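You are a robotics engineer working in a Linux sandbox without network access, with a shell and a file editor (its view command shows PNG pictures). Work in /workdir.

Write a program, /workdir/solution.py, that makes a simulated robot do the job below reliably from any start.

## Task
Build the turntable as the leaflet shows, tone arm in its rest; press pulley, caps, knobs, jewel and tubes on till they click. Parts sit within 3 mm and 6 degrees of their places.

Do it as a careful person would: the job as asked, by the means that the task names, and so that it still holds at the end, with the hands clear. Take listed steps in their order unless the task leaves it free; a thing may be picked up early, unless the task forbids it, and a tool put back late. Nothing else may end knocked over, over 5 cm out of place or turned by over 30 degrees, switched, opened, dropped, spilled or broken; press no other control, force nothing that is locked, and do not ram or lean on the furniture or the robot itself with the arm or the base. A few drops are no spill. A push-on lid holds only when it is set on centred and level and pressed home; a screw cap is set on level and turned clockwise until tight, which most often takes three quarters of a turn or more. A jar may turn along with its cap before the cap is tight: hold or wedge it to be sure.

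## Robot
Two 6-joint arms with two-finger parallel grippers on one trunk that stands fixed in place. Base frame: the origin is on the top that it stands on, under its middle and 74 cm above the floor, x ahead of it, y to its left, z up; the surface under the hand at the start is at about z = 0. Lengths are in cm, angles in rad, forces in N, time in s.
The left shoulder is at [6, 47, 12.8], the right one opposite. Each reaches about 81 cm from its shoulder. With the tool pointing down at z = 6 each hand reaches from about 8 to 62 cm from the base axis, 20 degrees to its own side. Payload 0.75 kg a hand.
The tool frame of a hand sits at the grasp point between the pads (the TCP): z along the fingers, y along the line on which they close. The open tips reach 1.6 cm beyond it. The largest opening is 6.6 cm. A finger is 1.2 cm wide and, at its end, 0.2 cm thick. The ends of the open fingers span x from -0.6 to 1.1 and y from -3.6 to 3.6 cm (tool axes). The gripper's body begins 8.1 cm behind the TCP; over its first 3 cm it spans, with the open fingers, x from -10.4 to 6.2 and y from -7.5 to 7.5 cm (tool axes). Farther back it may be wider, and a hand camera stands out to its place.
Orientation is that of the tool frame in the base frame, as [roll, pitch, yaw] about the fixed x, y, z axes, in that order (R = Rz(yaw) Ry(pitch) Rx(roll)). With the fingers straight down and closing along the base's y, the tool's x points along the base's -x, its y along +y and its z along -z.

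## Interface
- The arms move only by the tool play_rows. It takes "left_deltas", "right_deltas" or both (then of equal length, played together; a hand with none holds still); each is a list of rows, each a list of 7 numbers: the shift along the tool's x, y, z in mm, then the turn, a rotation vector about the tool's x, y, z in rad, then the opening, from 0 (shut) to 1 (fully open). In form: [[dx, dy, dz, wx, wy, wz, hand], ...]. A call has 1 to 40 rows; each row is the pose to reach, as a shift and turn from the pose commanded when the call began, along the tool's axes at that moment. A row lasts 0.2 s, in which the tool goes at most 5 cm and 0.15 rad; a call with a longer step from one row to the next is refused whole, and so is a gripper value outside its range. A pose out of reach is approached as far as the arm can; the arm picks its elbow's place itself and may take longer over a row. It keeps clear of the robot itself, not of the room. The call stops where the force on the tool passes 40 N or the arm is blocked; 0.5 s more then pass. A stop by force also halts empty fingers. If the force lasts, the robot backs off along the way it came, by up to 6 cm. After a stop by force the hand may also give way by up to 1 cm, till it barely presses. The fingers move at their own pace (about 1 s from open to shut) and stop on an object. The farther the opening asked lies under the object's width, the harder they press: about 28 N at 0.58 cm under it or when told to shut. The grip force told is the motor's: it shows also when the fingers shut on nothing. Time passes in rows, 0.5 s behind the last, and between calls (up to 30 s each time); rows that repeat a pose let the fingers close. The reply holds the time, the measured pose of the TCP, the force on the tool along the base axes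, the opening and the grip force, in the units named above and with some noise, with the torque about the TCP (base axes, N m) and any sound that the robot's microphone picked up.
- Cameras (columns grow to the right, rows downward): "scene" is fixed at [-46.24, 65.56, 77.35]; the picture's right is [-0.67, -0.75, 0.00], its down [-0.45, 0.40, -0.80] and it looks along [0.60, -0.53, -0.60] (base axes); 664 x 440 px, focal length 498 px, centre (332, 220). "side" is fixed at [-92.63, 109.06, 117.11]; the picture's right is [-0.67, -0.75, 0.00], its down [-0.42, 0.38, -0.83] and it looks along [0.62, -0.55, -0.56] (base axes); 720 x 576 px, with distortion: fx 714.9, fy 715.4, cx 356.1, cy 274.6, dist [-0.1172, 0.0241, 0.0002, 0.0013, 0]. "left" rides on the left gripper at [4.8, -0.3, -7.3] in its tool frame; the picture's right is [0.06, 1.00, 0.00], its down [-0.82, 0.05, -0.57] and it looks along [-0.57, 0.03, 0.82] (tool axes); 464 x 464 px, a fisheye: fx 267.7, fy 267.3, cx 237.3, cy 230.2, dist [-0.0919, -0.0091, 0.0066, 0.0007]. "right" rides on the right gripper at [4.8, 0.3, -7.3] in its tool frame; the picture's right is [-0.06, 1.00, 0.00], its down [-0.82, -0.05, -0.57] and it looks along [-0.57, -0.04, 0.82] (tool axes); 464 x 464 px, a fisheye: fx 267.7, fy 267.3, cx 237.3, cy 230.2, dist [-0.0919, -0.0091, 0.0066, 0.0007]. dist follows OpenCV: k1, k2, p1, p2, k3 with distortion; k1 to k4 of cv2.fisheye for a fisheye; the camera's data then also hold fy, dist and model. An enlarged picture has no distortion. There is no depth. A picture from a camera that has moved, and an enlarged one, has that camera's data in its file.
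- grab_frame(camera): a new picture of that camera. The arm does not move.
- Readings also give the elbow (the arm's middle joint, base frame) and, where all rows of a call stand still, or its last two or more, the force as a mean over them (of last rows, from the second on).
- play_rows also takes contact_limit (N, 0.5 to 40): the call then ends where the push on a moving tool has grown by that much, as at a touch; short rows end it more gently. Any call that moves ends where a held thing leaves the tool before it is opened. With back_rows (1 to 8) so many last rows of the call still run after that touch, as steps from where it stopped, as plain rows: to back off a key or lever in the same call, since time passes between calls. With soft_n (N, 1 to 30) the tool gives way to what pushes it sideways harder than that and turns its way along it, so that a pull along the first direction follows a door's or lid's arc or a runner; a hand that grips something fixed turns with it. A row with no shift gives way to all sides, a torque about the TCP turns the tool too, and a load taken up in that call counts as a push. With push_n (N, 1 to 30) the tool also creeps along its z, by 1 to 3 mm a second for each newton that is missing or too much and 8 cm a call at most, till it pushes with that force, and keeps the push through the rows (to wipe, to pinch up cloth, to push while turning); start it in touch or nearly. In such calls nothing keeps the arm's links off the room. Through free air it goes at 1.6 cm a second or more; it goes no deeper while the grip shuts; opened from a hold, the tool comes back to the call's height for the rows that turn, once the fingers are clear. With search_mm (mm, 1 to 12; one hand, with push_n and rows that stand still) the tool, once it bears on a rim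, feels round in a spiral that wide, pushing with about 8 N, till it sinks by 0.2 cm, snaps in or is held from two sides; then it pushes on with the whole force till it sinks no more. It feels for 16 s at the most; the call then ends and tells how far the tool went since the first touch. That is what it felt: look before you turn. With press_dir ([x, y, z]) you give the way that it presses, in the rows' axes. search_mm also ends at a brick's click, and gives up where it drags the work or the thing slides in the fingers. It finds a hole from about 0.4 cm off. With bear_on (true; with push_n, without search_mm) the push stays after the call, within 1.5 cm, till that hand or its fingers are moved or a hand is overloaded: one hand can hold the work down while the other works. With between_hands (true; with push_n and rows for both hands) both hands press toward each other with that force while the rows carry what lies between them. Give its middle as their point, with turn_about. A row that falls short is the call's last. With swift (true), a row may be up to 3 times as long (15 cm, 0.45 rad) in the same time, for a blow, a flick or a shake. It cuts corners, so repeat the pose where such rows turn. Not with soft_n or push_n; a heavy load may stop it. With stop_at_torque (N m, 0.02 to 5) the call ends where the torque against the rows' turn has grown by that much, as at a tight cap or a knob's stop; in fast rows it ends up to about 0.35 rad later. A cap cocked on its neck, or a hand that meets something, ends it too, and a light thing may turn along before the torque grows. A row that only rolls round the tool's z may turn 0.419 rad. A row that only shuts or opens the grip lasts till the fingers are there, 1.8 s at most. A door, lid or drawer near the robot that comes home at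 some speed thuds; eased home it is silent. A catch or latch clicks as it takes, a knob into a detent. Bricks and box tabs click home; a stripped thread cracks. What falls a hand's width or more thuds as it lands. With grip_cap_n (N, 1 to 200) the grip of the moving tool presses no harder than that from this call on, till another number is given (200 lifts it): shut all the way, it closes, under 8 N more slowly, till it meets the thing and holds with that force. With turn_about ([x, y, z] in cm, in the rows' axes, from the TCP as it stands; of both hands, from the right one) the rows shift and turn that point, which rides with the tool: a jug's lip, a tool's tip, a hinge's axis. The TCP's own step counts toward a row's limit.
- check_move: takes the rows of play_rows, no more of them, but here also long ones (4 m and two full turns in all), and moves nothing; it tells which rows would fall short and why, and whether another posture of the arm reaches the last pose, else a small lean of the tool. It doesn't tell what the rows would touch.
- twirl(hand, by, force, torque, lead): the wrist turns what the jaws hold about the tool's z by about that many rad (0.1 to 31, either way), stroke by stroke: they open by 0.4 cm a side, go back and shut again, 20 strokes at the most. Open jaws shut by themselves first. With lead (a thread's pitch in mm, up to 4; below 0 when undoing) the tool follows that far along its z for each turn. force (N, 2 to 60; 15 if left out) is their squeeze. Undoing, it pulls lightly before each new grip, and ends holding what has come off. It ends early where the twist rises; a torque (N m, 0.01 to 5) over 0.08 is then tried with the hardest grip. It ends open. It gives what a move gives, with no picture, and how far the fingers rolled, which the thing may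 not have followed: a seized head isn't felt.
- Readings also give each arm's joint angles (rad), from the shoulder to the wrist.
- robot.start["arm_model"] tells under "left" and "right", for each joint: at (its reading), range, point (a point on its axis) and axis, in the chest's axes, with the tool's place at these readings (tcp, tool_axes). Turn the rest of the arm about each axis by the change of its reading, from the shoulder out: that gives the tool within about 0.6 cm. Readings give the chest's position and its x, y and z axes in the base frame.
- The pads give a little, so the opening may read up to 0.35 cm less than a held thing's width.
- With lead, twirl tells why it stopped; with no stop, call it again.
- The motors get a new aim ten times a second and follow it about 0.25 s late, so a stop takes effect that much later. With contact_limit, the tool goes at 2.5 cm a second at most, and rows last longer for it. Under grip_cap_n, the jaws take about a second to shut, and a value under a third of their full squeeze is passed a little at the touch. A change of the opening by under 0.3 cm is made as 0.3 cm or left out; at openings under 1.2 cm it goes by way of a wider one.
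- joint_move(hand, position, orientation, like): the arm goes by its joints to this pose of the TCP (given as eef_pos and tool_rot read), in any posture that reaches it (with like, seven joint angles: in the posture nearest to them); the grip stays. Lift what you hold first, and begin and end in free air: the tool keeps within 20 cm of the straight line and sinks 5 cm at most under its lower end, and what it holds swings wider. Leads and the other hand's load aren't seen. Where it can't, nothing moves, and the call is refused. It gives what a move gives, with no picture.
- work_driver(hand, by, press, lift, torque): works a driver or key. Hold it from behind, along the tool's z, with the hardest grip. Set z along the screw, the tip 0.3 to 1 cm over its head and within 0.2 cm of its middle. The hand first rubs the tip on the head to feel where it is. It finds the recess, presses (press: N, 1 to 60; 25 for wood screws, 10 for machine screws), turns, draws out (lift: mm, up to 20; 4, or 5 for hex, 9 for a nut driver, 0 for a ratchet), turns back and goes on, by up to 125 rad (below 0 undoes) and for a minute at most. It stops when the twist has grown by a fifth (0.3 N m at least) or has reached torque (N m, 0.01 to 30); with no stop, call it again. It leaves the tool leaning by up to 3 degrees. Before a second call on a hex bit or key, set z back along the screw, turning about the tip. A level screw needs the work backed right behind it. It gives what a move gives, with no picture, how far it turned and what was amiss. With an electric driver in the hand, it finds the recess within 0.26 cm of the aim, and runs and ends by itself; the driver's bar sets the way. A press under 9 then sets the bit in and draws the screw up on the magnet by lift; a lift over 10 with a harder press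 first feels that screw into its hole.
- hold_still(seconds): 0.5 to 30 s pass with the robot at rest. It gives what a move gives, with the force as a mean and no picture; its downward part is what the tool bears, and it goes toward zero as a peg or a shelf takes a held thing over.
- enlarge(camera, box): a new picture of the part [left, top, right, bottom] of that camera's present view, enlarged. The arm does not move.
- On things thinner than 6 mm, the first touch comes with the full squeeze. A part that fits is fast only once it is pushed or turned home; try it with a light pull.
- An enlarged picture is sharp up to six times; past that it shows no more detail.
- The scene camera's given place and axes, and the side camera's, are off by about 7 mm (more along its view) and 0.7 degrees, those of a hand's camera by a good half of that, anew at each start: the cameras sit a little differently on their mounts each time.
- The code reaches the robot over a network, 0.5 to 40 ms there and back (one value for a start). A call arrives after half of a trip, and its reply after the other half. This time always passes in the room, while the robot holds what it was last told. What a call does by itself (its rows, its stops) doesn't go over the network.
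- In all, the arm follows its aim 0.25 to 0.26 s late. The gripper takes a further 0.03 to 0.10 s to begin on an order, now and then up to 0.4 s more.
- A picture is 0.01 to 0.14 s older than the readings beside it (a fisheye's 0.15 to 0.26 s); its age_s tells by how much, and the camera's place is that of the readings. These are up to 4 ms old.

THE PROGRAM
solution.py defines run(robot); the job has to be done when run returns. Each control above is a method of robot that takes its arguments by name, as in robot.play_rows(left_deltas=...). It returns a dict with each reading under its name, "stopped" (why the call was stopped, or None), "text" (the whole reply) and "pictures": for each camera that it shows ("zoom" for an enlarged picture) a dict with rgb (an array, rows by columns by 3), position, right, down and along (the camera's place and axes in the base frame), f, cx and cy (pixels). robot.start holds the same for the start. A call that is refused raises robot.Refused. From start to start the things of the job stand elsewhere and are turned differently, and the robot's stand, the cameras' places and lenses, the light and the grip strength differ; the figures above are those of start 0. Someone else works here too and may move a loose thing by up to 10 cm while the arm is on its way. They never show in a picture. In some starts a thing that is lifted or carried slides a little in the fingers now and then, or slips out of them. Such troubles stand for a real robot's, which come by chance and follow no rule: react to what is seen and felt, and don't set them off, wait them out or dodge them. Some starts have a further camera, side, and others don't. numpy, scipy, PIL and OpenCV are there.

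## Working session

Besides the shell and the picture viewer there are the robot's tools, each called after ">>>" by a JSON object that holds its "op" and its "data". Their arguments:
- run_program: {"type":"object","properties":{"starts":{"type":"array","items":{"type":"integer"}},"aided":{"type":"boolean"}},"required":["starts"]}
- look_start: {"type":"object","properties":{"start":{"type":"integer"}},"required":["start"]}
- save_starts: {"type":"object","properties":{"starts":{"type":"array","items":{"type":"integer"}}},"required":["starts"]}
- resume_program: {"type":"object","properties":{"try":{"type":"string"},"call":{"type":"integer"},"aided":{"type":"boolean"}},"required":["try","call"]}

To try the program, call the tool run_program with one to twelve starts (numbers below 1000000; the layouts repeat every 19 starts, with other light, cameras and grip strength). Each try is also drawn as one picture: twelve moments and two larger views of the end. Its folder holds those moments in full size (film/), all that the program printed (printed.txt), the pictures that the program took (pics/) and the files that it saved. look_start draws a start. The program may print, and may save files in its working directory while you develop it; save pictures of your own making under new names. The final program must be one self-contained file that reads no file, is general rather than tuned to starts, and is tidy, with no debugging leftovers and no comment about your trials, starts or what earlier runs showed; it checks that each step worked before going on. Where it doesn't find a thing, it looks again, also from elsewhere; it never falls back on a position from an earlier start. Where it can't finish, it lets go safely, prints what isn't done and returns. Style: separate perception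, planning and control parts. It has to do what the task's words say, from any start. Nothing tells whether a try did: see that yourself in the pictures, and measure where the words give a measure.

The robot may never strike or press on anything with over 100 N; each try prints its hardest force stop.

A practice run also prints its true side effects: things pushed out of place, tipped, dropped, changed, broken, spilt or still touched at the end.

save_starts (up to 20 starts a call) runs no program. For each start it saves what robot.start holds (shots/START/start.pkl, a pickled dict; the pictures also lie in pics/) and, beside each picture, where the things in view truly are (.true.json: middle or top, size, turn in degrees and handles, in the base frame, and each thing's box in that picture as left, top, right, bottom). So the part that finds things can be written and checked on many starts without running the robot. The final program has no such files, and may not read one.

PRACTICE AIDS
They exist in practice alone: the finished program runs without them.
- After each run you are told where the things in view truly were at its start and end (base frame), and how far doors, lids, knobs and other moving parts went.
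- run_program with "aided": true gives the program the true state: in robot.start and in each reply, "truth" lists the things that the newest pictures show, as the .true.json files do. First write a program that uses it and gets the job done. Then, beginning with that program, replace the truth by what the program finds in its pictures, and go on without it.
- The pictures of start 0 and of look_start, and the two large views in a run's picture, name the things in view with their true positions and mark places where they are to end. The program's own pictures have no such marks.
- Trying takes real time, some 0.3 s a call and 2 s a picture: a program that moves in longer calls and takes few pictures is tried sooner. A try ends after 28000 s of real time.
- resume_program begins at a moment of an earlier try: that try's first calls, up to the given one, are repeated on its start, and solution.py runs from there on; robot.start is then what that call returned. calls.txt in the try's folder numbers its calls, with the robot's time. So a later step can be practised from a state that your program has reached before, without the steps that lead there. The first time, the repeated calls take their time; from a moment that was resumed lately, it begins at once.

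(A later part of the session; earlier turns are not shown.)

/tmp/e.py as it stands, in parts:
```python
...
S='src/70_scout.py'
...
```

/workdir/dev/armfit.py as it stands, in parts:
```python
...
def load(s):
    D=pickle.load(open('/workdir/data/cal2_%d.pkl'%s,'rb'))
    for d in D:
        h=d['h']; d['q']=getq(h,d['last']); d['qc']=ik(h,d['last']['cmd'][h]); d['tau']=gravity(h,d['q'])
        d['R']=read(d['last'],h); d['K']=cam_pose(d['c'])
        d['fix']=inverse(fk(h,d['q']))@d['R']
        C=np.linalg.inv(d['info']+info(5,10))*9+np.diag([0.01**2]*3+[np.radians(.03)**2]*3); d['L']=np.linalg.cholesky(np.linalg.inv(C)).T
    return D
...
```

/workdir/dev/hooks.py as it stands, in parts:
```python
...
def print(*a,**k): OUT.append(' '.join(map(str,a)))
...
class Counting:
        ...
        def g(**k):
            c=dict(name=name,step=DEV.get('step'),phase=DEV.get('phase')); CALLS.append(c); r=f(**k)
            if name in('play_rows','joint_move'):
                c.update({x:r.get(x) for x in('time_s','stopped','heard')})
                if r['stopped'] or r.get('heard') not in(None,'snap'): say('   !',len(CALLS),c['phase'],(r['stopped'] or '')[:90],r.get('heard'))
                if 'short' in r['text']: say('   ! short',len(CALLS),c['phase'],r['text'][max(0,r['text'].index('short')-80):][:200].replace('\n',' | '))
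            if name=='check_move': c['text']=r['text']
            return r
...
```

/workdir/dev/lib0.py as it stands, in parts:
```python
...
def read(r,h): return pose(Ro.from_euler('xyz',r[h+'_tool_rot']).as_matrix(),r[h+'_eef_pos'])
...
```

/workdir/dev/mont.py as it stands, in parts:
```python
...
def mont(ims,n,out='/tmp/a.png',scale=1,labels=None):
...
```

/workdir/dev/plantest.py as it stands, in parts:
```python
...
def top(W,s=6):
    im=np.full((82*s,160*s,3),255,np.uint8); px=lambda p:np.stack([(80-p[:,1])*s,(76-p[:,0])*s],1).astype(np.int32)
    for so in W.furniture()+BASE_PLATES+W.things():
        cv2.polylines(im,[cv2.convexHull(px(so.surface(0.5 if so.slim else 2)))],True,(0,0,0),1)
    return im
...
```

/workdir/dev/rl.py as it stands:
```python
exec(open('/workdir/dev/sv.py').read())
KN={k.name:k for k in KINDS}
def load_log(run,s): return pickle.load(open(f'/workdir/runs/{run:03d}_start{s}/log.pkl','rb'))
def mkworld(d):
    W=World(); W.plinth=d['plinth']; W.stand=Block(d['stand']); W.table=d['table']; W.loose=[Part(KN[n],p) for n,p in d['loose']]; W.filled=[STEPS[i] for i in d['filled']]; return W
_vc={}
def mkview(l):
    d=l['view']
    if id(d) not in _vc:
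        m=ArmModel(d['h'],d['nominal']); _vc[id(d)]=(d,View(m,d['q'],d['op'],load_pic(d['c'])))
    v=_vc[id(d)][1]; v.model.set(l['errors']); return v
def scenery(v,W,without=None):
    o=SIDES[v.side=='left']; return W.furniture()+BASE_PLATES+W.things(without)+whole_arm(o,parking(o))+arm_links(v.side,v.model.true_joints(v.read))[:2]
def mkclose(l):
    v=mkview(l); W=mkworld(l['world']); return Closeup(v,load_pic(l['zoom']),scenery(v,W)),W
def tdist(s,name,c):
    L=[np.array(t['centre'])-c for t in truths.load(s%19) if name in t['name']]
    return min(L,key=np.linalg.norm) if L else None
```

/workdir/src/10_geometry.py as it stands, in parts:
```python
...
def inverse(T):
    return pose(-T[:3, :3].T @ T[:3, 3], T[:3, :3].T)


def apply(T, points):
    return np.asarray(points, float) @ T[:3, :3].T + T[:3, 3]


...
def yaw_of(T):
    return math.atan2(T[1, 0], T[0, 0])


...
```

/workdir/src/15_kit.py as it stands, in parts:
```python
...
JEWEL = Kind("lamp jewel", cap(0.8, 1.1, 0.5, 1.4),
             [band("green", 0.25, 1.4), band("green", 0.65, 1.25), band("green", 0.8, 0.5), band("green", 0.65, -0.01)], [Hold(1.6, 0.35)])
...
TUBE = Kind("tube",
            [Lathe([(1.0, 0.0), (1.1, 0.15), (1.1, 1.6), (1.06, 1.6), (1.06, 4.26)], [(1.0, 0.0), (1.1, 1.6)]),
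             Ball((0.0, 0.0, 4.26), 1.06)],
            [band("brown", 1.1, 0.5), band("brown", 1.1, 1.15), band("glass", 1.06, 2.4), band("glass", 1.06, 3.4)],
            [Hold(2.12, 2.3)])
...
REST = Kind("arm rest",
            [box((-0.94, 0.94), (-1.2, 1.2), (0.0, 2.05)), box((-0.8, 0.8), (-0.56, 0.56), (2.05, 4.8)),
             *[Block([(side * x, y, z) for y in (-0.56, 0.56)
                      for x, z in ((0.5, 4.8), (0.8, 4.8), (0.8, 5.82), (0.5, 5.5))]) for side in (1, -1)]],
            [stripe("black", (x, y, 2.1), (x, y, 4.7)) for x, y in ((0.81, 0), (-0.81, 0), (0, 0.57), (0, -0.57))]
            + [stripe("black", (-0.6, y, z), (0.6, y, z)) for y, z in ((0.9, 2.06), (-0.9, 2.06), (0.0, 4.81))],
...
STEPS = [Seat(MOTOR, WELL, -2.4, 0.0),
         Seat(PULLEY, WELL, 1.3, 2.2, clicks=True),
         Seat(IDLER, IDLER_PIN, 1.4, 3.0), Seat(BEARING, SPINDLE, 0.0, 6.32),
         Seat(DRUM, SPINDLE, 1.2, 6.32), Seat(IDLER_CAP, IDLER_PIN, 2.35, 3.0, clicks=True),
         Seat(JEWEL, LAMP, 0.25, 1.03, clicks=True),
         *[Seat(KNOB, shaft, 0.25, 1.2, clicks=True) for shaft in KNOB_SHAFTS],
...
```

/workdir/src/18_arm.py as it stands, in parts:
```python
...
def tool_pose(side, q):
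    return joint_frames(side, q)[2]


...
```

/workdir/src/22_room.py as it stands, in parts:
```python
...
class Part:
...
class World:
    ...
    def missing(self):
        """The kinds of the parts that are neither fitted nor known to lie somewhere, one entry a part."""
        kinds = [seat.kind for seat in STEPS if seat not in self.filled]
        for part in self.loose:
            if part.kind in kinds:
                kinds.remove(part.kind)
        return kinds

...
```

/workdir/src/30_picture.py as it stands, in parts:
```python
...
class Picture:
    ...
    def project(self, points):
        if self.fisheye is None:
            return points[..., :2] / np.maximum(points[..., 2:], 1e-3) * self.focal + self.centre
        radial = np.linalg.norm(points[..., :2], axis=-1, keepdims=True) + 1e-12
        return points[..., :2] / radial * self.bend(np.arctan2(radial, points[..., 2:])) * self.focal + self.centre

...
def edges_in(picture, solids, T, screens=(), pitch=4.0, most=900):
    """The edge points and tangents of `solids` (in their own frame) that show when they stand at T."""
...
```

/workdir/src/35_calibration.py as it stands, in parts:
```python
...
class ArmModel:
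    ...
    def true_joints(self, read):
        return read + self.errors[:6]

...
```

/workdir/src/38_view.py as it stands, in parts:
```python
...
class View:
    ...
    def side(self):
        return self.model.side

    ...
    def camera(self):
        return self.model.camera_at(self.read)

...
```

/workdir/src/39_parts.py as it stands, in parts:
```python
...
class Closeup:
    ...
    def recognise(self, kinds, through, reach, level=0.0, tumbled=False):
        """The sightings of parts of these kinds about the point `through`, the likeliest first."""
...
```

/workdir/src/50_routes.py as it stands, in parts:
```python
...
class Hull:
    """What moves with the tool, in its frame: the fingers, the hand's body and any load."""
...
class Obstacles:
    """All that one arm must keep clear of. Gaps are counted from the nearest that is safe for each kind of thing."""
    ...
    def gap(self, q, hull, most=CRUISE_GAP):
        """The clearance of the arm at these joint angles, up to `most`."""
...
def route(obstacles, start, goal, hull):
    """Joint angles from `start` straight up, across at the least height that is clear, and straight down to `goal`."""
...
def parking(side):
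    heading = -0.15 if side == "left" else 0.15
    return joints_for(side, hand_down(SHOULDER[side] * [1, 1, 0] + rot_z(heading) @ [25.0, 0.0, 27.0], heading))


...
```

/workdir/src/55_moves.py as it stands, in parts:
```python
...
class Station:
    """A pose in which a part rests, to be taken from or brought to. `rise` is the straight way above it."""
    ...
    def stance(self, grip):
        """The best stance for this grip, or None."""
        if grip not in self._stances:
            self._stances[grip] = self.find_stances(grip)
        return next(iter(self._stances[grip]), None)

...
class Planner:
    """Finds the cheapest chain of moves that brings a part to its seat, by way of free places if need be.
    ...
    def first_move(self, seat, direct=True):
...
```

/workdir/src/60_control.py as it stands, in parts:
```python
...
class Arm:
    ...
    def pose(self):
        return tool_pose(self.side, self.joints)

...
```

```bash
cd /workdir && cat dev/sv.py; cat dev/plantest.py; cat dev/calls.py; sed -n 1,22p runs/019_start5/dev.txt | cut -c1-420
```

```text
exec(open('/workdir/dev/ba.py').read())
import json,truths
def load_views(s,run='010'):
    V=pickle.load(open(f'/workdir/runs/{run}_start{s}/log.pkl','rb')); st=pickle.load(open(f'/workdir/shots/{s}/start.pkl','rb'))
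    M={h:ArmModel(h,inverse(read_pose(st,h))@camera_pose(st['pictures'][h])) for h in SIDES}
    views=[View(M[v['h']],v['q'],v['op'],load_pic(v['c'])) for v in V]
    for v,w in zip(views,V): v.other=w['other']
    return M,views
def calibrated(s):
    M,V=load_views(s); E,P=pickle.load(open('/workdir/data/cal010.pkl','rb'))[s]
    for h in SIDES: M[h].set(E[h])
    return M,V,P
exec(open('/workdir/dev/rl.py').read())
import sys,time
def plan_all(W,verbose=True):
    for seat in STEPS:
        if seat in W.filled: continue
        t=time.time(); out=[]
        for _ in range(8):
            m=next_move(W,seat,lambda *a:True,collections.Counter())
            if not m: print('NONE',seat.kind.name,[p.centre.round(1) for p in W.loose if p.kind is seat.kind]); break
            out.append(('' if m.part.kind is seat.kind else '['+m.part.kind.name+']')+f'{m.grip.side[0]}{m.grip.tilt}{"*"*bool(m.grip.hold.along)}({m.cost:.1f})')
            W.loose.remove(m.part)
            if m.seat: break
            W.loose.append(Part(m.part.kind,m.place@inverse(m.pick)@m.part.pose)); out[-1]+=str(W.loose[-1].centre.round())
        W.filled.append(seat)
        if verbose: print(seat.kind.name[:9],'>'.join(out),f'{time.time()-t:.0f}s',end=' | ')
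    print()
def top(W,s=6):
    im=np.full((82*s,160*s,3),255,np.uint8); px=lambda p:np.stack([(80-p[:,1])*s,(76-p[:,0])*s],1).astype(np.int32)
    for so in W.furniture()+BASE_PLATES+W.things():
        cv2.polylines(im,[cv2.convexHull(px(so.surface(0.5 if so.slim else 2)))],True,(0,0,0),1)
    return im
if __name__=='__main__' and len(sys.argv)>2:
    for s in map(int,sys.argv[2:]):
        W=mkworld([l for l in load_log(int(sys.argv[1]),s) if l['what']=='step'][0]['world']); W.table=(W.table[0],(W.table[1][0],max(68,W.table[1][1]))); cv2.imwrite(f'/tmp/top{s}.png',top(W)); print(s,W.plinth[:2,3],np.degrees(yaw_of(W.plinth))); plan_all(W)
exec(open('/workdir/dev/rl.py').read())
np.set_printoptions(precision=2,suppress=True,linewidth=200)
run,s,a,b=map(int,sys.argv[1:5]); C=pickle.load(open(f'/workdir/runs/{run:03d}_start{s}/calls.pkl','rb')); L=load_log(run,s)
E={l['view']['h']:l['errors'] for l in L if 'view' in l}
for i,c in enumerate(C,1):
    if a<=i<=b and 'read' in c and c['aim'] is not None and (len(sys.argv)<6 or c['side']==sys.argv[5]):
        T=tool_pose(c['side'],c['read']+E[c['side']][:6]); aim=c.get('aim2',c['aim'])
        print(i,c['side'][0],(c['phase'] or '')[:7].ljust(7),'lag',np.degrees(aim-c['read']),'q',np.degrees(c['read']).round(1),'p',T[:3,3],'F',np.round(c['F']).astype(int),c['op'],c['heard'] or '','STOP' if c['stopped'] else '')
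 search survey 20 -> [] calls 56
0 motor call 58
 move  left 0 -20 up seat [8.8, 34.72, 2.27] cost 1.97 cpu 3
 hover 0.65 [8.88, 34.63, 2.36]
 held 0.57 [-0.01, -0.01, -0.09] [0.0, 1.0, 0.0]
 down [-0.04, 0.02, 2.73] [2.1, 1.91, 1.23, 0.58, 0.21] [-0.0, -0.03]
 press -2,1,3 (0,-3,21)  3,-2,7 (0,0,12)  -5,6,-3 (0,0,13)  
 after 0.51 0.0 [0.0, -0.0, 0.08] [-0.0, 0.0, -0.0]
1 motor pulley call 85
 move  right 0 -12 up seat [20.14, -43.43, 0.66] cost 1.67 cpu 1
 hover 0.76 [20.12, -43.47, 0.67]
 held 0.5 [-0.01, -0.0, -0.05] [0.0, 0.0, 0.0]
 down [0.03, 0.02, 1.4] [0.85, 0.12] [-0.09, -0.18]
 press -6,-6,0 (-9,-18,12)  -6,-7,4 (-5,-15,1)  3,5,15 (-3,-14,-1)  2,4,18 (-2,-15,-4)  -6,-7,-1 (-1,-14,9)  
 after 0.63 0.04 [-0.0, -0.02, 0.19] [1.0, -0.0, 0.0]
 poke Poke(side='right', hold=None, tilt=20)
 press 0,0,3 (7,5,22)  -1,-1,6 (-7,-1,18)  4,4,15 (-8,0,13)  1,2,17 (-11,-1,10)  4,4,22 (-27,-12,6)  0,0,24 (-28,-13,4)  0,-2,27 (-31,-15,2)  6,6,32 (-31,-14,2)  7,8,3 (-28,-12,22)  
 after 0.62 0.02 [-0.03, 0.01, 0.11] [0.0, -0.0, 0.0]
 poke Poke(side='right', hold=None, tilt=12)
 press 0,0,5 (1,0,20)  4,6,13 (1,0,15)  5,7,17 (-5,-11,8)  6,7,22 (-6,-10,6)  -3,-2,21 (-10,-15,4)  8,10,33 (-9,-15,1)  1,2,1 (-10,-13,24)  
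 after 0.64 0.03 [-0.01, -0.0, 0.14] [0.0, -0.0, -0.0]
 poke Poke(side='left', hold=None, tilt=20)
```

View /workdir/runs/019_start16/film.png

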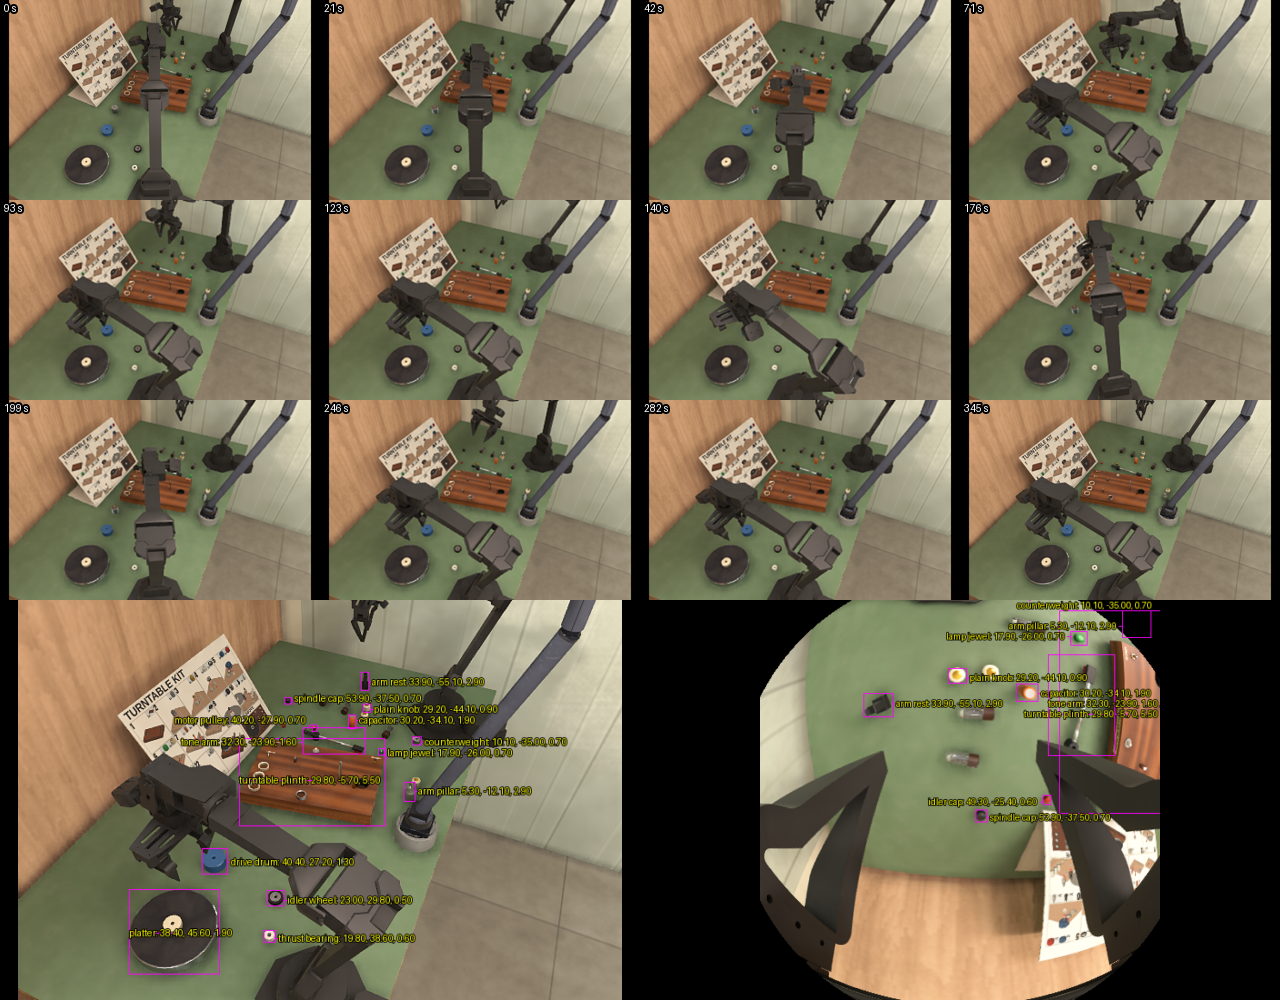

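```bash
cd /workdir && cat > /tmp/t.py <<'E'
exec(open('/workdir/dev/plantest.py').read().split("if __name__")[0])
np.set_printoptions(precision=2,suppress=True,linewidth=200)
L=load_log(19,16)
for l in L:
    if l['what']=='look': 
        v=mkview(l); W=mkworld(l['world']); print(l['n'],l['phase'],v.side,np.degrees(v.read).round(),tool_pose(v.side,v.read)[:3,3],len(W.loose),[k.name for k in W.missing()][:5],W.table)
W=mkworld(L[-1]['world']); print(W.stand.corners, W.table,[k.name for k in W.missing()])
cv2.imwrite('/tmp/a.png',top(W))
ob=Obstacles('right',W); q=v.model.true_joints(v.read)
print(ob.gap(q,Hull(6.6)),ob.gap(parking('right'),Hull(6.6)))
print(route(ob,q,parking('right'),Hull(6.6)) is None)
E
python3 /tmp/t.py
```

```text
4 calibrate left [-65.  -8.  81.  -0.  84.   1.] [21.7  12.49 33.92] 0 ['motor', 'motor pulley', 'idler wheel', 'thrust bearing', 'drive drum'] ((-4.0, 66.0), (-56.0, 68.0))
6 calibrate left [-65. -25. 124.  -2.  35.  -0.] [21.35 13.45 23.86] 0 ['motor', 'motor pulley', 'idler wheel', 'thrust bearing', 'drive drum'] ((-4.0, 66.0), (-56.0, 68.0))
8 calibrate left [-65.  35.  38.  -2.  95.  -0.] [28.29 -3.13 22.71] 0 ['motor', 'motor pulley', 'idler wheel', 'thrust bearing', 'drive drum'] ((-4.0, 66.0), (-56.0, 68.0))
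10 calibrate left [ -65.   12.   81.   -2.   65. -150.] [26.1   1.69 21.13] 0 ['motor', 'motor pulley', 'idler wheel', 'thrust bearing', 'drive drum'] ((-4.0, 66.0), (-56.0, 68.0))
13 calibrate left [-67.  12.  80.  -1.  65. 148.] [25.42  0.96 21.36] 0 ['motor', 'motor pulley', 'idler wheel', 'thrust bearing', 'drive drum'] ((-4.0, 66.0), (-56.0, 68.0))
16 calibrate left [ -65.   -7.  122.   -3.   19. -149.] [24.03  7.26 16.58] 0 ['motor', 'motor pulley', 'idler wheel', 'thrust bearing', 'drive drum'] ((-4.0, 66.0), (-56.0, 68.0))
19 calibrate right [59. -3. 98.  0. 62. -1.] [ 27.62 -10.91  21.77] 0 ['motor', 'motor pulley', 'idler wheel', 'thrust bearing', 'drive drum'] ((-4.0, 66.0), (-56.0, 68.0))
21 calibrate right [  63.   26.   53.   -5.   99. -152.] [29.68 -4.54 22.92] 0 ['motor', 'motor pulley', 'idler wheel', 'thrust bearing', 'drive drum'] ((-4.0, 66.0), (-56.0, 68.0))
24 calibrate right [ 61.  25.  55.  -4.  98. 146.] [30.44 -5.24 22.82] 0 ['motor', 'motor pulley', 'idler wheel', 'thrust bearing', 'drive drum'] ((-4.0, 66.0), (-56.0, 68.0))
27 calibrate right [  62.  -10.   89.   -4.   75. -154.] [ 25.54 -13.31  31.18] 0 ['motor', 'motor pulley', 'idler wheel', 'thrust bearing', 'drive drum'] ((-4.0, 66.0), (-56.0, 68.0))
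29 calibrate right [61.  8. 63. -4. 95. -4.] [27.98 -9.81 32.22] 0 ['motor', 'motor pulley', 'idler wheel', 'thrust bearing', 'drive drum'] ((-4.0, 66.0), (-56.0, 68.0))
31 search right [ 73.  27.  38.  -5.  90. 157.] [23.27  4.91 31.65] 0 ['motor', 'motor pulley', 'idler wheel', 'thrust bearing', 'drive drum'] ((-4.0, np.float64(74.5)), (np.float64(-61.5), 68.0))
41 search right [  11.  -23.   94.   -4.   95. -164.] [ 32.62 -43.26  33.27] 7 ['idler cap', 'knob', 'knob', 'knob', 'capacitor'] ((-4.0, np.float64(74.5)), (np.float64(-71.5), 68.0))
54 search left [  -9.  -34.  108.   -1.   84. -162.] [30.27 42.98 30.98] 15 ['knob', 'tube', 'platter', 'arm rest', 'arm pillar'] ((-4.0, np.float64(74.5)), (np.float64(-72.0), 68.0))
58 search right [101. -31. 106.  -5.  80. 159.] [  2.56 -20.23  31.75] 16 ['knob', 'tube', 'arm rest', 'arm pillar'] ((-4.0, np.float64(74.5)), (np.float64(-72.0), 68.0))
63 search right [ 66. -36. 118.  -6.  62. 160.] [ 19.34 -21.55  29.17] 19 ['arm rest'] ((-4.0, np.float64(74.5)), (np.float64(-72.0), 68.0))
66 search left [-55.  15.  57.  -2.  86. 160.] [34.17  6.04 31.17] 19 ['arm rest'] ((-4.0, np.float64(74.5)), (np.float64(-72.0), 68.0))
69 search left [ -71.  -16.  103.   -1.   59. -162.] [18.16 10.37 28.21] 19 ['arm rest'] ((-4.0, np.float64(74.5)), (np.float64(-72.0), 68.0))
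72 search left [-58. -10.  97.  -2.  59. 160.] [27.68 11.19 28.19] 19 ['arm rest'] ((-4.0, np.float64(74.5)), (np.float64(-72.0), 68.0))
75 search right [ -3. -26. 111.  -6.  58. 159.] [ 40.09 -50.61  29.05] 19 ['arm rest'] ((-4.0, np.float64(74.5)), (np.float64(-72.0), 68.0))
79 search left [ -74.    5.   70.   -1.   82. -162.] [18.33  3.2  31.  ] 19 ['arm rest'] ((-4.0, np.float64(74.5)), (np.float64(-72.5), 68.0))
82 search right [ 57.  -1.  78.  -4.  78. 157.] [ 31.07 -11.48  31.55] 19 ['arm rest'] ((-4.0, np.float64(74.5)), (np.float64(-72.5), 68.0))
85 search left [-74. -22. 111.  -2.  58.   0.] [15.39 12.97 26.79] 19 ['arm rest'] ((-4.0, np.float64(74.5)), (np.float64(-72.5), 68.0))
87 search left [ 26. -40. 110.  -2.  87. 161.] [25.4  55.6  31.54] 19 ['arm rest'] ((-4.0, np.float64(74.5)), (np.float64(-72.5), 68.0))
90 search left [ -56.   15.   57.   -1.   86. -161.] [33.3   5.63 30.97] 19 ['arm rest'] ((-4.0, np.float64(74.5)), (np.float64(-72.5), 68.0))
93 search right [ 68. -48. 127.  -3.  64.  -6.] [ 15.53 -25.71  27.24] 19 ['arm rest'] ((-4.0, np.float64(74.5)), (np.float64(-72.5), 68.0))
95 search right [  52.   27.   31.   -4.  107. -164.] [37.39 -8.7  33.04] 19 ['arm rest'] ((-4.0, np.float64(74.5)), (np.float64(-72.5), 68.0))
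98 search right [ 75. -23. 100.  -5.  78. 159.] [ 15.75 -17.36  31.75] 19 ['arm rest'] ((-4.0, np.float64(74.5)), (np.float64(-72.5), 68.0))
101 search left [-59.  10.  66.  -1.  83. -93.] [30.37  6.34 30.56] 19 ['arm rest'] ((-4.0, np.float64(74.5)), (np.float64(-72.5), 68.0))
104 search left [-74.   1.  76.  -2.  81. 159.] [17.62  5.35 31.1 ] 19 ['arm rest'] ((-4.0, np.float64(74.5)), (np.float64(-72.5), 68.0))
[[ 51.02 -26.15   0.  ]
 [ 51.02 -26.15   0.5 ]
 [ 65.88 -27.19  26.3 ]
 [ 70.47 -27.51   0.  ]
 [ 53.98  16.15   0.  ]
 [ 53.98  16.15   0.5 ]
 [ 68.84  15.11  26.3 ]
 [ 73.43  14.79   0.  ]] ((-4.0, np.float64(74.5)), (np.float64(-72.5), 68.0)) ['arm rest']
-21.494769024317605 2.0
True
```

```bash
cd /workdir && cat dev/ba.py | head -40; cat dev/truths.py; cat > /tmp/t.py <<'E'
exec(open('/workdir/dev/rl.py').read())
np.set_printoptions(precision=2,suppress=True,linewidth=200)
ims=[]
for s,c in ((16,(33.9,-55.1)),(9,(47,-32.6))):
  L=load_log(19,s)
  for l in L:
    if l['what']=='zoom' and np.linalg.norm(l['point'][:2]-c)<6:
        cu,W=mkclose(l); S=cu.recognise([REST],l['point'],min(l['radius']-1.5,5))
        b=S[0]; print(s,l['n'],cu.camera[:3,3],l['radius'],b.part.centre,np.degrees(yaw_of(b.part.pose)),f'{b.edges:.2f} {b.colours:.2f} {b.ground:.2f} {b.score:.2f}')
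        im=cu.picture.rgb.astype(np.uint8).copy(); T=inverse(cu.camera)@b.part.pose
        im2=im.copy()
        for p in cu.picture.project(apply(T,edges_in(cu.picture,REST.solids,T)[0])): cv2.circle(im2,tuple(np.round(p).astype(int)),1,(255,0,0),-1)
        ims+= [im,im2]
mont(ims[:12],4) if 0 else cv2.imwrite('/tmp/a.png',np.vstack([np.hstack([cv2.resize(i,(400,400)) for i in (ims+[ims[0]*0]*4)[k:k+4]]) for k in range(0,min(len(ims),12),4)])[...,::-1])
E
python3 /tmp/t.py
```

```text
exec(open('/workdir/dev/viz.py').read()); globals().update(load_src()); exec(open('/workdir/dev/model0.py').read())
import lib0
np.set_printoptions(precision=3,suppress=True,linewidth=200)
def bundle(make,p,views,poses,priors,free=None,reaches=(6,4,3,2,2),psig=0.1,verbose=True):
    """views: dict(pic,key,arg,screens,pre). model in camera = pre@poses[key]"""
    p=dict(p); p0=dict(p); free=list(p) if free is None else free; keys=list(poses); n=len(free); N=n+6*len(keys); poses=dict(poses); start=dict(poses)
    for reach in reaches:
        H=np.zeros((N,N)); g=np.zeros(N); rows=[]; cache={}
        def models(arg):
            if arg not in cache: cache[arg]=[make(p,arg)]+[make({**p,k:p[k]+1e-5},arg) for k in free]
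            return cache[arg]
        for v in views:
            pic=v['pic']; pre=v.get('pre',np.eye(4)); T=pre@poses[v['key']]; eye=inverse(T)[:3,3]; M=models(v.get('arg')); S=M[0]
            near=min((apply(T,s.centre) for s in S),key=np.linalg.norm); sp=max(3.0137/pic.scale(near),0.0203)
            E=[s.edges(eye,sp) for s in S]; P,Tn=map(np.concatenate,zip(*E)); m=pic.shows(apply(T,P)); m[m]=~hidden_by(S,eye,P[m])
            for o,at in v.get('screens',()): m[m]=~hidden_by(o,inverse(at)[:3,3],apply(inverse(at)@T,P[m]))
            if 'keep' in v: m&=v['keep'](P)
            if m.sum()<8: continue
            u,nr=pic.trace(apply(T,P[m]),Tn[m]@T[:3,:3].T); off,cl=pic.find_edges(u,nr,reach)
            J=np.zeros((m.sum(),n+6))
            for i in range(n):
                Q=[]
                for s,s0,e in zip(M[i+1],S,E):
                    same=np.array_equal(s.corners,s0.corners) if isinstance(s,Block) else (np.array_equal(s.profile,s0.profile) and s.rings==s0.rings and np.array_equal(s.at,s0.at))
                    if isinstance(s,Block): s.creases=s0.creases
                    q=e[0] if same else s.edges(eye,sp)[0]; Q.append(q if len(q)==len(e[0]) else e[0])
                J[:,i]=((pic.project(apply(T,np.concatenate(Q)[m]))-u)*nr).sum(1)/1e-5
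            for i,st in enumerate(np.eye(6)*1e-5): J[:,n+i]=((pic.project(apply(pre@nudged(poses[v['key']],st),P[m]))-u)*nr).sum(1)/1e-5
            k=keys.index(v['key']); rows.append((np.r_[np.arange(n),n+6*k+np.arange(6)],J,off,cl)); v['res']=(off,cl)
        x=np.zeros(N)
        for w in (.6,.4,.3):
            H[:]=0; g[:]=0
            for idx,J,off,cl in rows:
                wt=cl**2/(1+((J@x[idx]-off)/(w*reach))**2)**2/(0.75*reach)**2; H[np.ix_(idx,idx)]+=J.T@(wt[:,None]*J); g[idx]+=J.T@(wt*off)
            for i,k in enumerate(free): H[i,i]+=1/psig**2; g[i]+=(p0[k]-p[k])/psig**2
            for i,k in enumerate(keys): s=slice(n+6*i,n+6*i+6); H[s,s]+=priors[k]; g[s]+=priors[k]@difference(start[k],poses[k])
            x=np.linalg.solve(H,g)
        for i,k in enumerate(free): p[k]+=x[i]
        for i,k in enumerate(keys): poses[k]=nudged(poses[k],x[n+6*i:n+6*i+6])
    sd=np.sqrt(np.diag(np.linalg.inv(H)))
import json,glob,sys
def load(s):
    T={}
    for f in sorted(glob.glob(f'shots/{s}/pics/*.true.json')):
        for t in json.load(open(f))['things']:
            T.setdefault((t['name'],tuple(t['centre'])),t)
    return list(T.values())
if __name__=='__main__':
  for s in map(int,sys.argv[1:]):
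    print('---',s)
    for t in load(s):
        print(' ',t['name'].ljust(18),t['centre'],t['size'],t['yaw'],t['tilt'],{k:v for k,v in t.items() if k not in('name','centre','size','yaw','tilt','box','foot_top_z')} or '')
16 46 [ 34.06 -44.4   40.94] 4.381040460536892 [ 32.94 -55.32   2.9 ] 111.27144804200913 0.29 0.78 0.90 0.49
16 76 [ 38.64 -49.43  36.79] 4.168451110435717 [ 32.84 -55.31   2.88] 111.92824892525672 0.33 0.65 0.90 0.49
9 58 [ 37.55 -42.84  39.61] 4.625722487270288 [ 47.15 -31.96   2.89] 75.08826635726545 0.32 0.60 0.83 0.47
9 108 [ 53.21 -21.91  36.85] 4.484173805894271 [ 47.51 -32.24   2.87] 75.75131137649818 0.34 0.64 0.91 0.50
9 624 [ 38.81 -38.94  39.61] 4.268814549619343 [ 47.33 -32.03   2.89] 75.99727081233188 0.27 0.67 0.86 0.44
9 662 [ 53.2  -21.91  36.86] 4.467135002346154 [ 47.49 -32.23   2.86] 75.69129577232445 0.33 0.69 0.92 0.51
```

View /tmp/a.png

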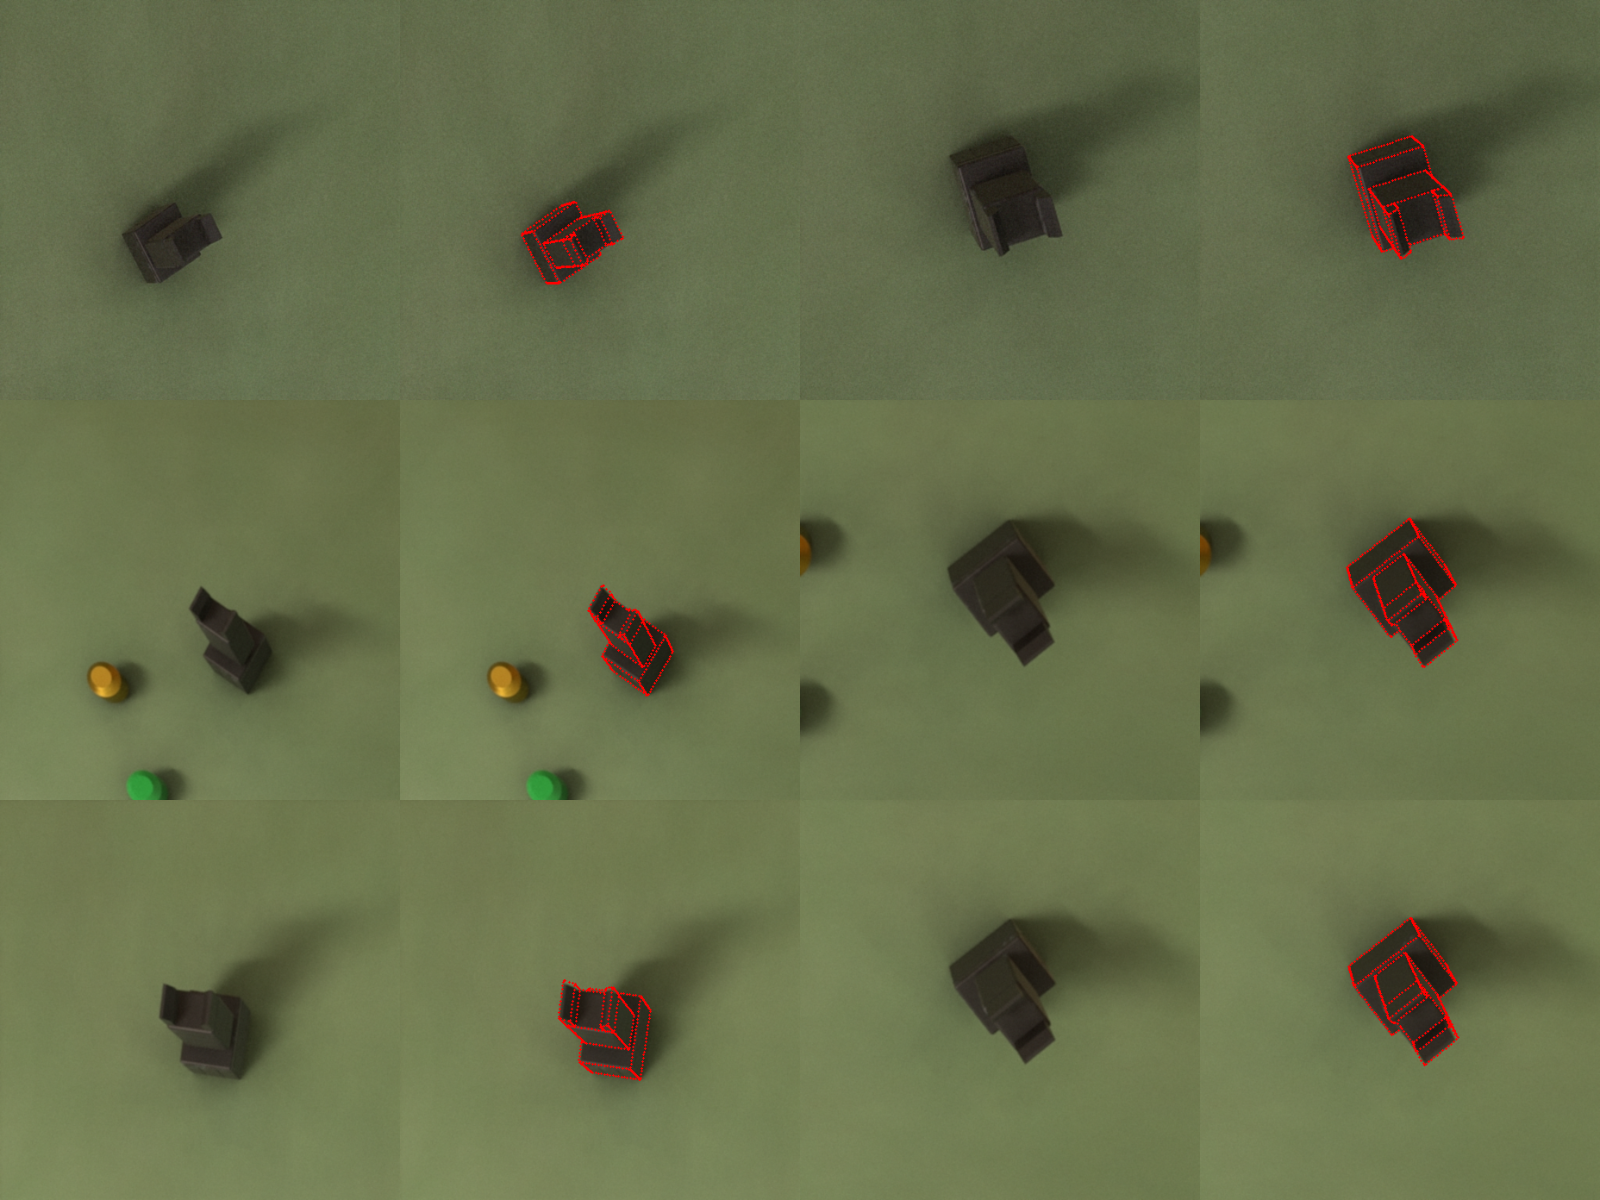

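```bash
cd /workdir && cat > /tmp/t.py <<'E'
exec(open('/workdir/dev/plantest.py').read().split("if __name__")[0])
np.set_printoptions(precision=2,suppress=True,linewidth=200)
ims=[]
for s,kind in ((14,TUBE),(15,JEWEL)):
    L=load_log(19,s); W=mkworld(L[-1]['world']); ims.append(top(W,7))
    C=pickle.load(open(f'/workdir/runs/019_start{s}/calls.pkl','rb'))
    print([c['text'][:300] for c in C[-6:] if c['name']=='check_move'])
    seat=[x for x in STEPS if x not in W.filled][0]
    for p in W.loose:
        if p.kind is kind:
            print(s,p.centre,p.pose[:3,2],W.table)
            P=Planner(W,p,lambda *a:True,collections.Counter())
            print([(g.side[0],g.tilt,round(P.start.stance(g).gap,2)) for g in P.grips if P.start.stance(g)])
            goal=Station(Part(kind,W.plinth@seat.pose),seat.mouth-seat.height+1,P.obstacles)
            print('goal',[(g.side[0],g.tilt,round(goal.stance(g).gap,2)) for g in P.grips if goal.stance(g)])
            m=P.first_move(seat); print(m and (m.grip,m.cost,m.seat))
cv2.imwrite('/tmp/a.png',np.vstack(ims))
E
python3 /tmp/t.py
```

```text
[]
14 [ 18.5  -44.05   1.01] [-0.42 -0.91  0.  ] ((-4.0, np.float64(74.5)), (np.float64(-71.5), 68.0))
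[('r', 125, np.float64(0.37)), ('r', -125, np.float64(0.55)), ('r', 135, np.float64(0.33)), ('r', -135, np.float64(0.45)), ('r', 145, np.float64(0.32))]
goal [('r', 0, np.float64(0.96)), ('r', 12, 1.0), ('r', -12, 1.0), ('r', 20, 1.0), ('r', -20, np.float64(0.94)), ('l', 30, np.float64(0.71)), ('r', 30, 1.0), ('l', -30, 1.0), ('r', -30, np.float64(0.87)), ('l', 40, np.float64(0.87)), ('r', 40, 1.0), ('l', -40, np.float64(0.52)), ('r', -40, np.float64(0.81)), ('l', 35, np.float64(0.8)), ('r', 35, 1.0), ('l', -35, 1.0), ('r', -35, np.float64(0.87)), ('l', 45, np.float64(0.92)), ('r', 45, 1.0), ('l', -45, 1.0), ('r', -45, 1.0), ('l', 50, 1.0), ('r', 50, 1.0), ('l', -50, np.float64(0.69)), ('r', -50, 1.0), ('l', 58, 1.0), ('r', 58, 1.0), ('l', -58, np.float64(0.73)), ('r', -58, np.float64(0.87))]
(Grip(side='right', hold=Hold(width=2.12, height=2.3, spin=0, along=0.0), tilt=-125), np.float64(6.246519566057078), None)
[]
15 [ 18.24 -46.31   0.7 ] [-0. -0.  1.] ((-4.0, np.float64(75.0)), (np.float64(-82.5), 68.0))
[('r', -12, np.float64(0.21)), ('r', -20, np.float64(0.5)), ('r', -30, np.float64(0.49)), ('r', -40, np.float64(0.49))]
goal [('r', 0, np.float64(0.41)), ('r', 12, np.float64(0.41)), ('r', -12, np.float64(0.41)), ('r', 20, np.float64(0.41)), ('r', -20, np.float64(0.41)), ('l', 30, np.float64(0.4)), ('r', 30, np.float64(0.41)), ('l', -30, np.float64(0.4)), ('r', -30, np.float64(0.4)), ('l', 40, np.float64(0.41)), ('r', 40, np.float64(0.41)), ('l', -40, np.float64(0.41)), ('r', -40, np.float64(0.41))]
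(Grip(side='right', hold=Hold(width=1.6, height=0.35, spin=0, along=0.0), tilt=-20), np.float64(1.9926610467069916), Seat(kind=Kind(name='lamp jewel', solids=[<__main__.Lathe object at 0x7f7305cbd590>], paint=[('green', array([[ 0.26,  0.  ,  1.4 ],
       [ 0.21,  0.15,  1.4 ],
       [ 0.08,  0.24,  1.4 ],
       [-0.08,  0.24,  1.4 ],
       [-0.21,  0.15,  1.4 ],
       [-0.26,  0.  ,  1.4 ],
       [-0.21, -0.15,  1.4 ],
       [-0.08, -0.24,  1.4 ],
       [ 0.08, -0.24,  1.4 ],
       [ 0.21, -0.15,  1.4 ]])), ('green', array([[ 0.66,  0.  ,  1.25],
       [ 0.55,  0.35,  1.25],
       [ 0.27,  0.6 ,  1.25],
       [-0.09,  0.65,  1.25],
       [-0.43,  0.5 ,  1.25],
       [-0.63,  0.18,  1.25],
       [-0.63, -0.18,  1.25],
       [-0.43, -0.5 ,  1.25],
       [-0.09, -0.65,  1.25],
       [ 0.27, -0.6 ,  1.25],
       [ 0.55, -0.35,  1.25]])), ('green', array([[ 0.81,  0.  ,  0.51],
       [ 0.73,  0.35,  0.51],
       [ 0.5 ,  0.63,  0.51],
       [ 0.18,  0.78,  0.51],
       [-0.18,  0.78,  0.51],
       [-0.5 ,  0.63,  0.51],
       [-0.73,  0.35,  0.51],
       [-0.81,  0.  ,  0.51],
       [-0.73, -0.35,  0.51],
       [-0.5 , -0.63,  0.51],
       [-0.18, -0.78,  0.51],
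       [ 0.18, -0.78,  0.51],
       [ 0.5 , -0.63,  0.51],
       [ 0.73, -0.35,  0.51]])), ('green', array([[ 0.66,  0.  , -0.01],
       [ 0.55,  0.35, -0.01],
       [ 0.27,  0.6 , -0.01],
       [-0.09,  0.65, -0.01],
       [-0.43,  0.5 , -0.01],
       [-0.63,  0.18, -0.01],
       [-0.63, -0.18, -0.01],
       [-0.43, -0.5 , -0.01],
       [-0.09, -0.65, -0.01],
       [ 0.27, -0.6 , -0.01],
       [ 0.55, -0.35, -0.01]]))], holds=[Hold(width=1.6, height=0.35, spin=0, along=0.0)], turns=0), place=(1.8, -9.0), height=0.25, mouth=1.03, clicks=True))
```

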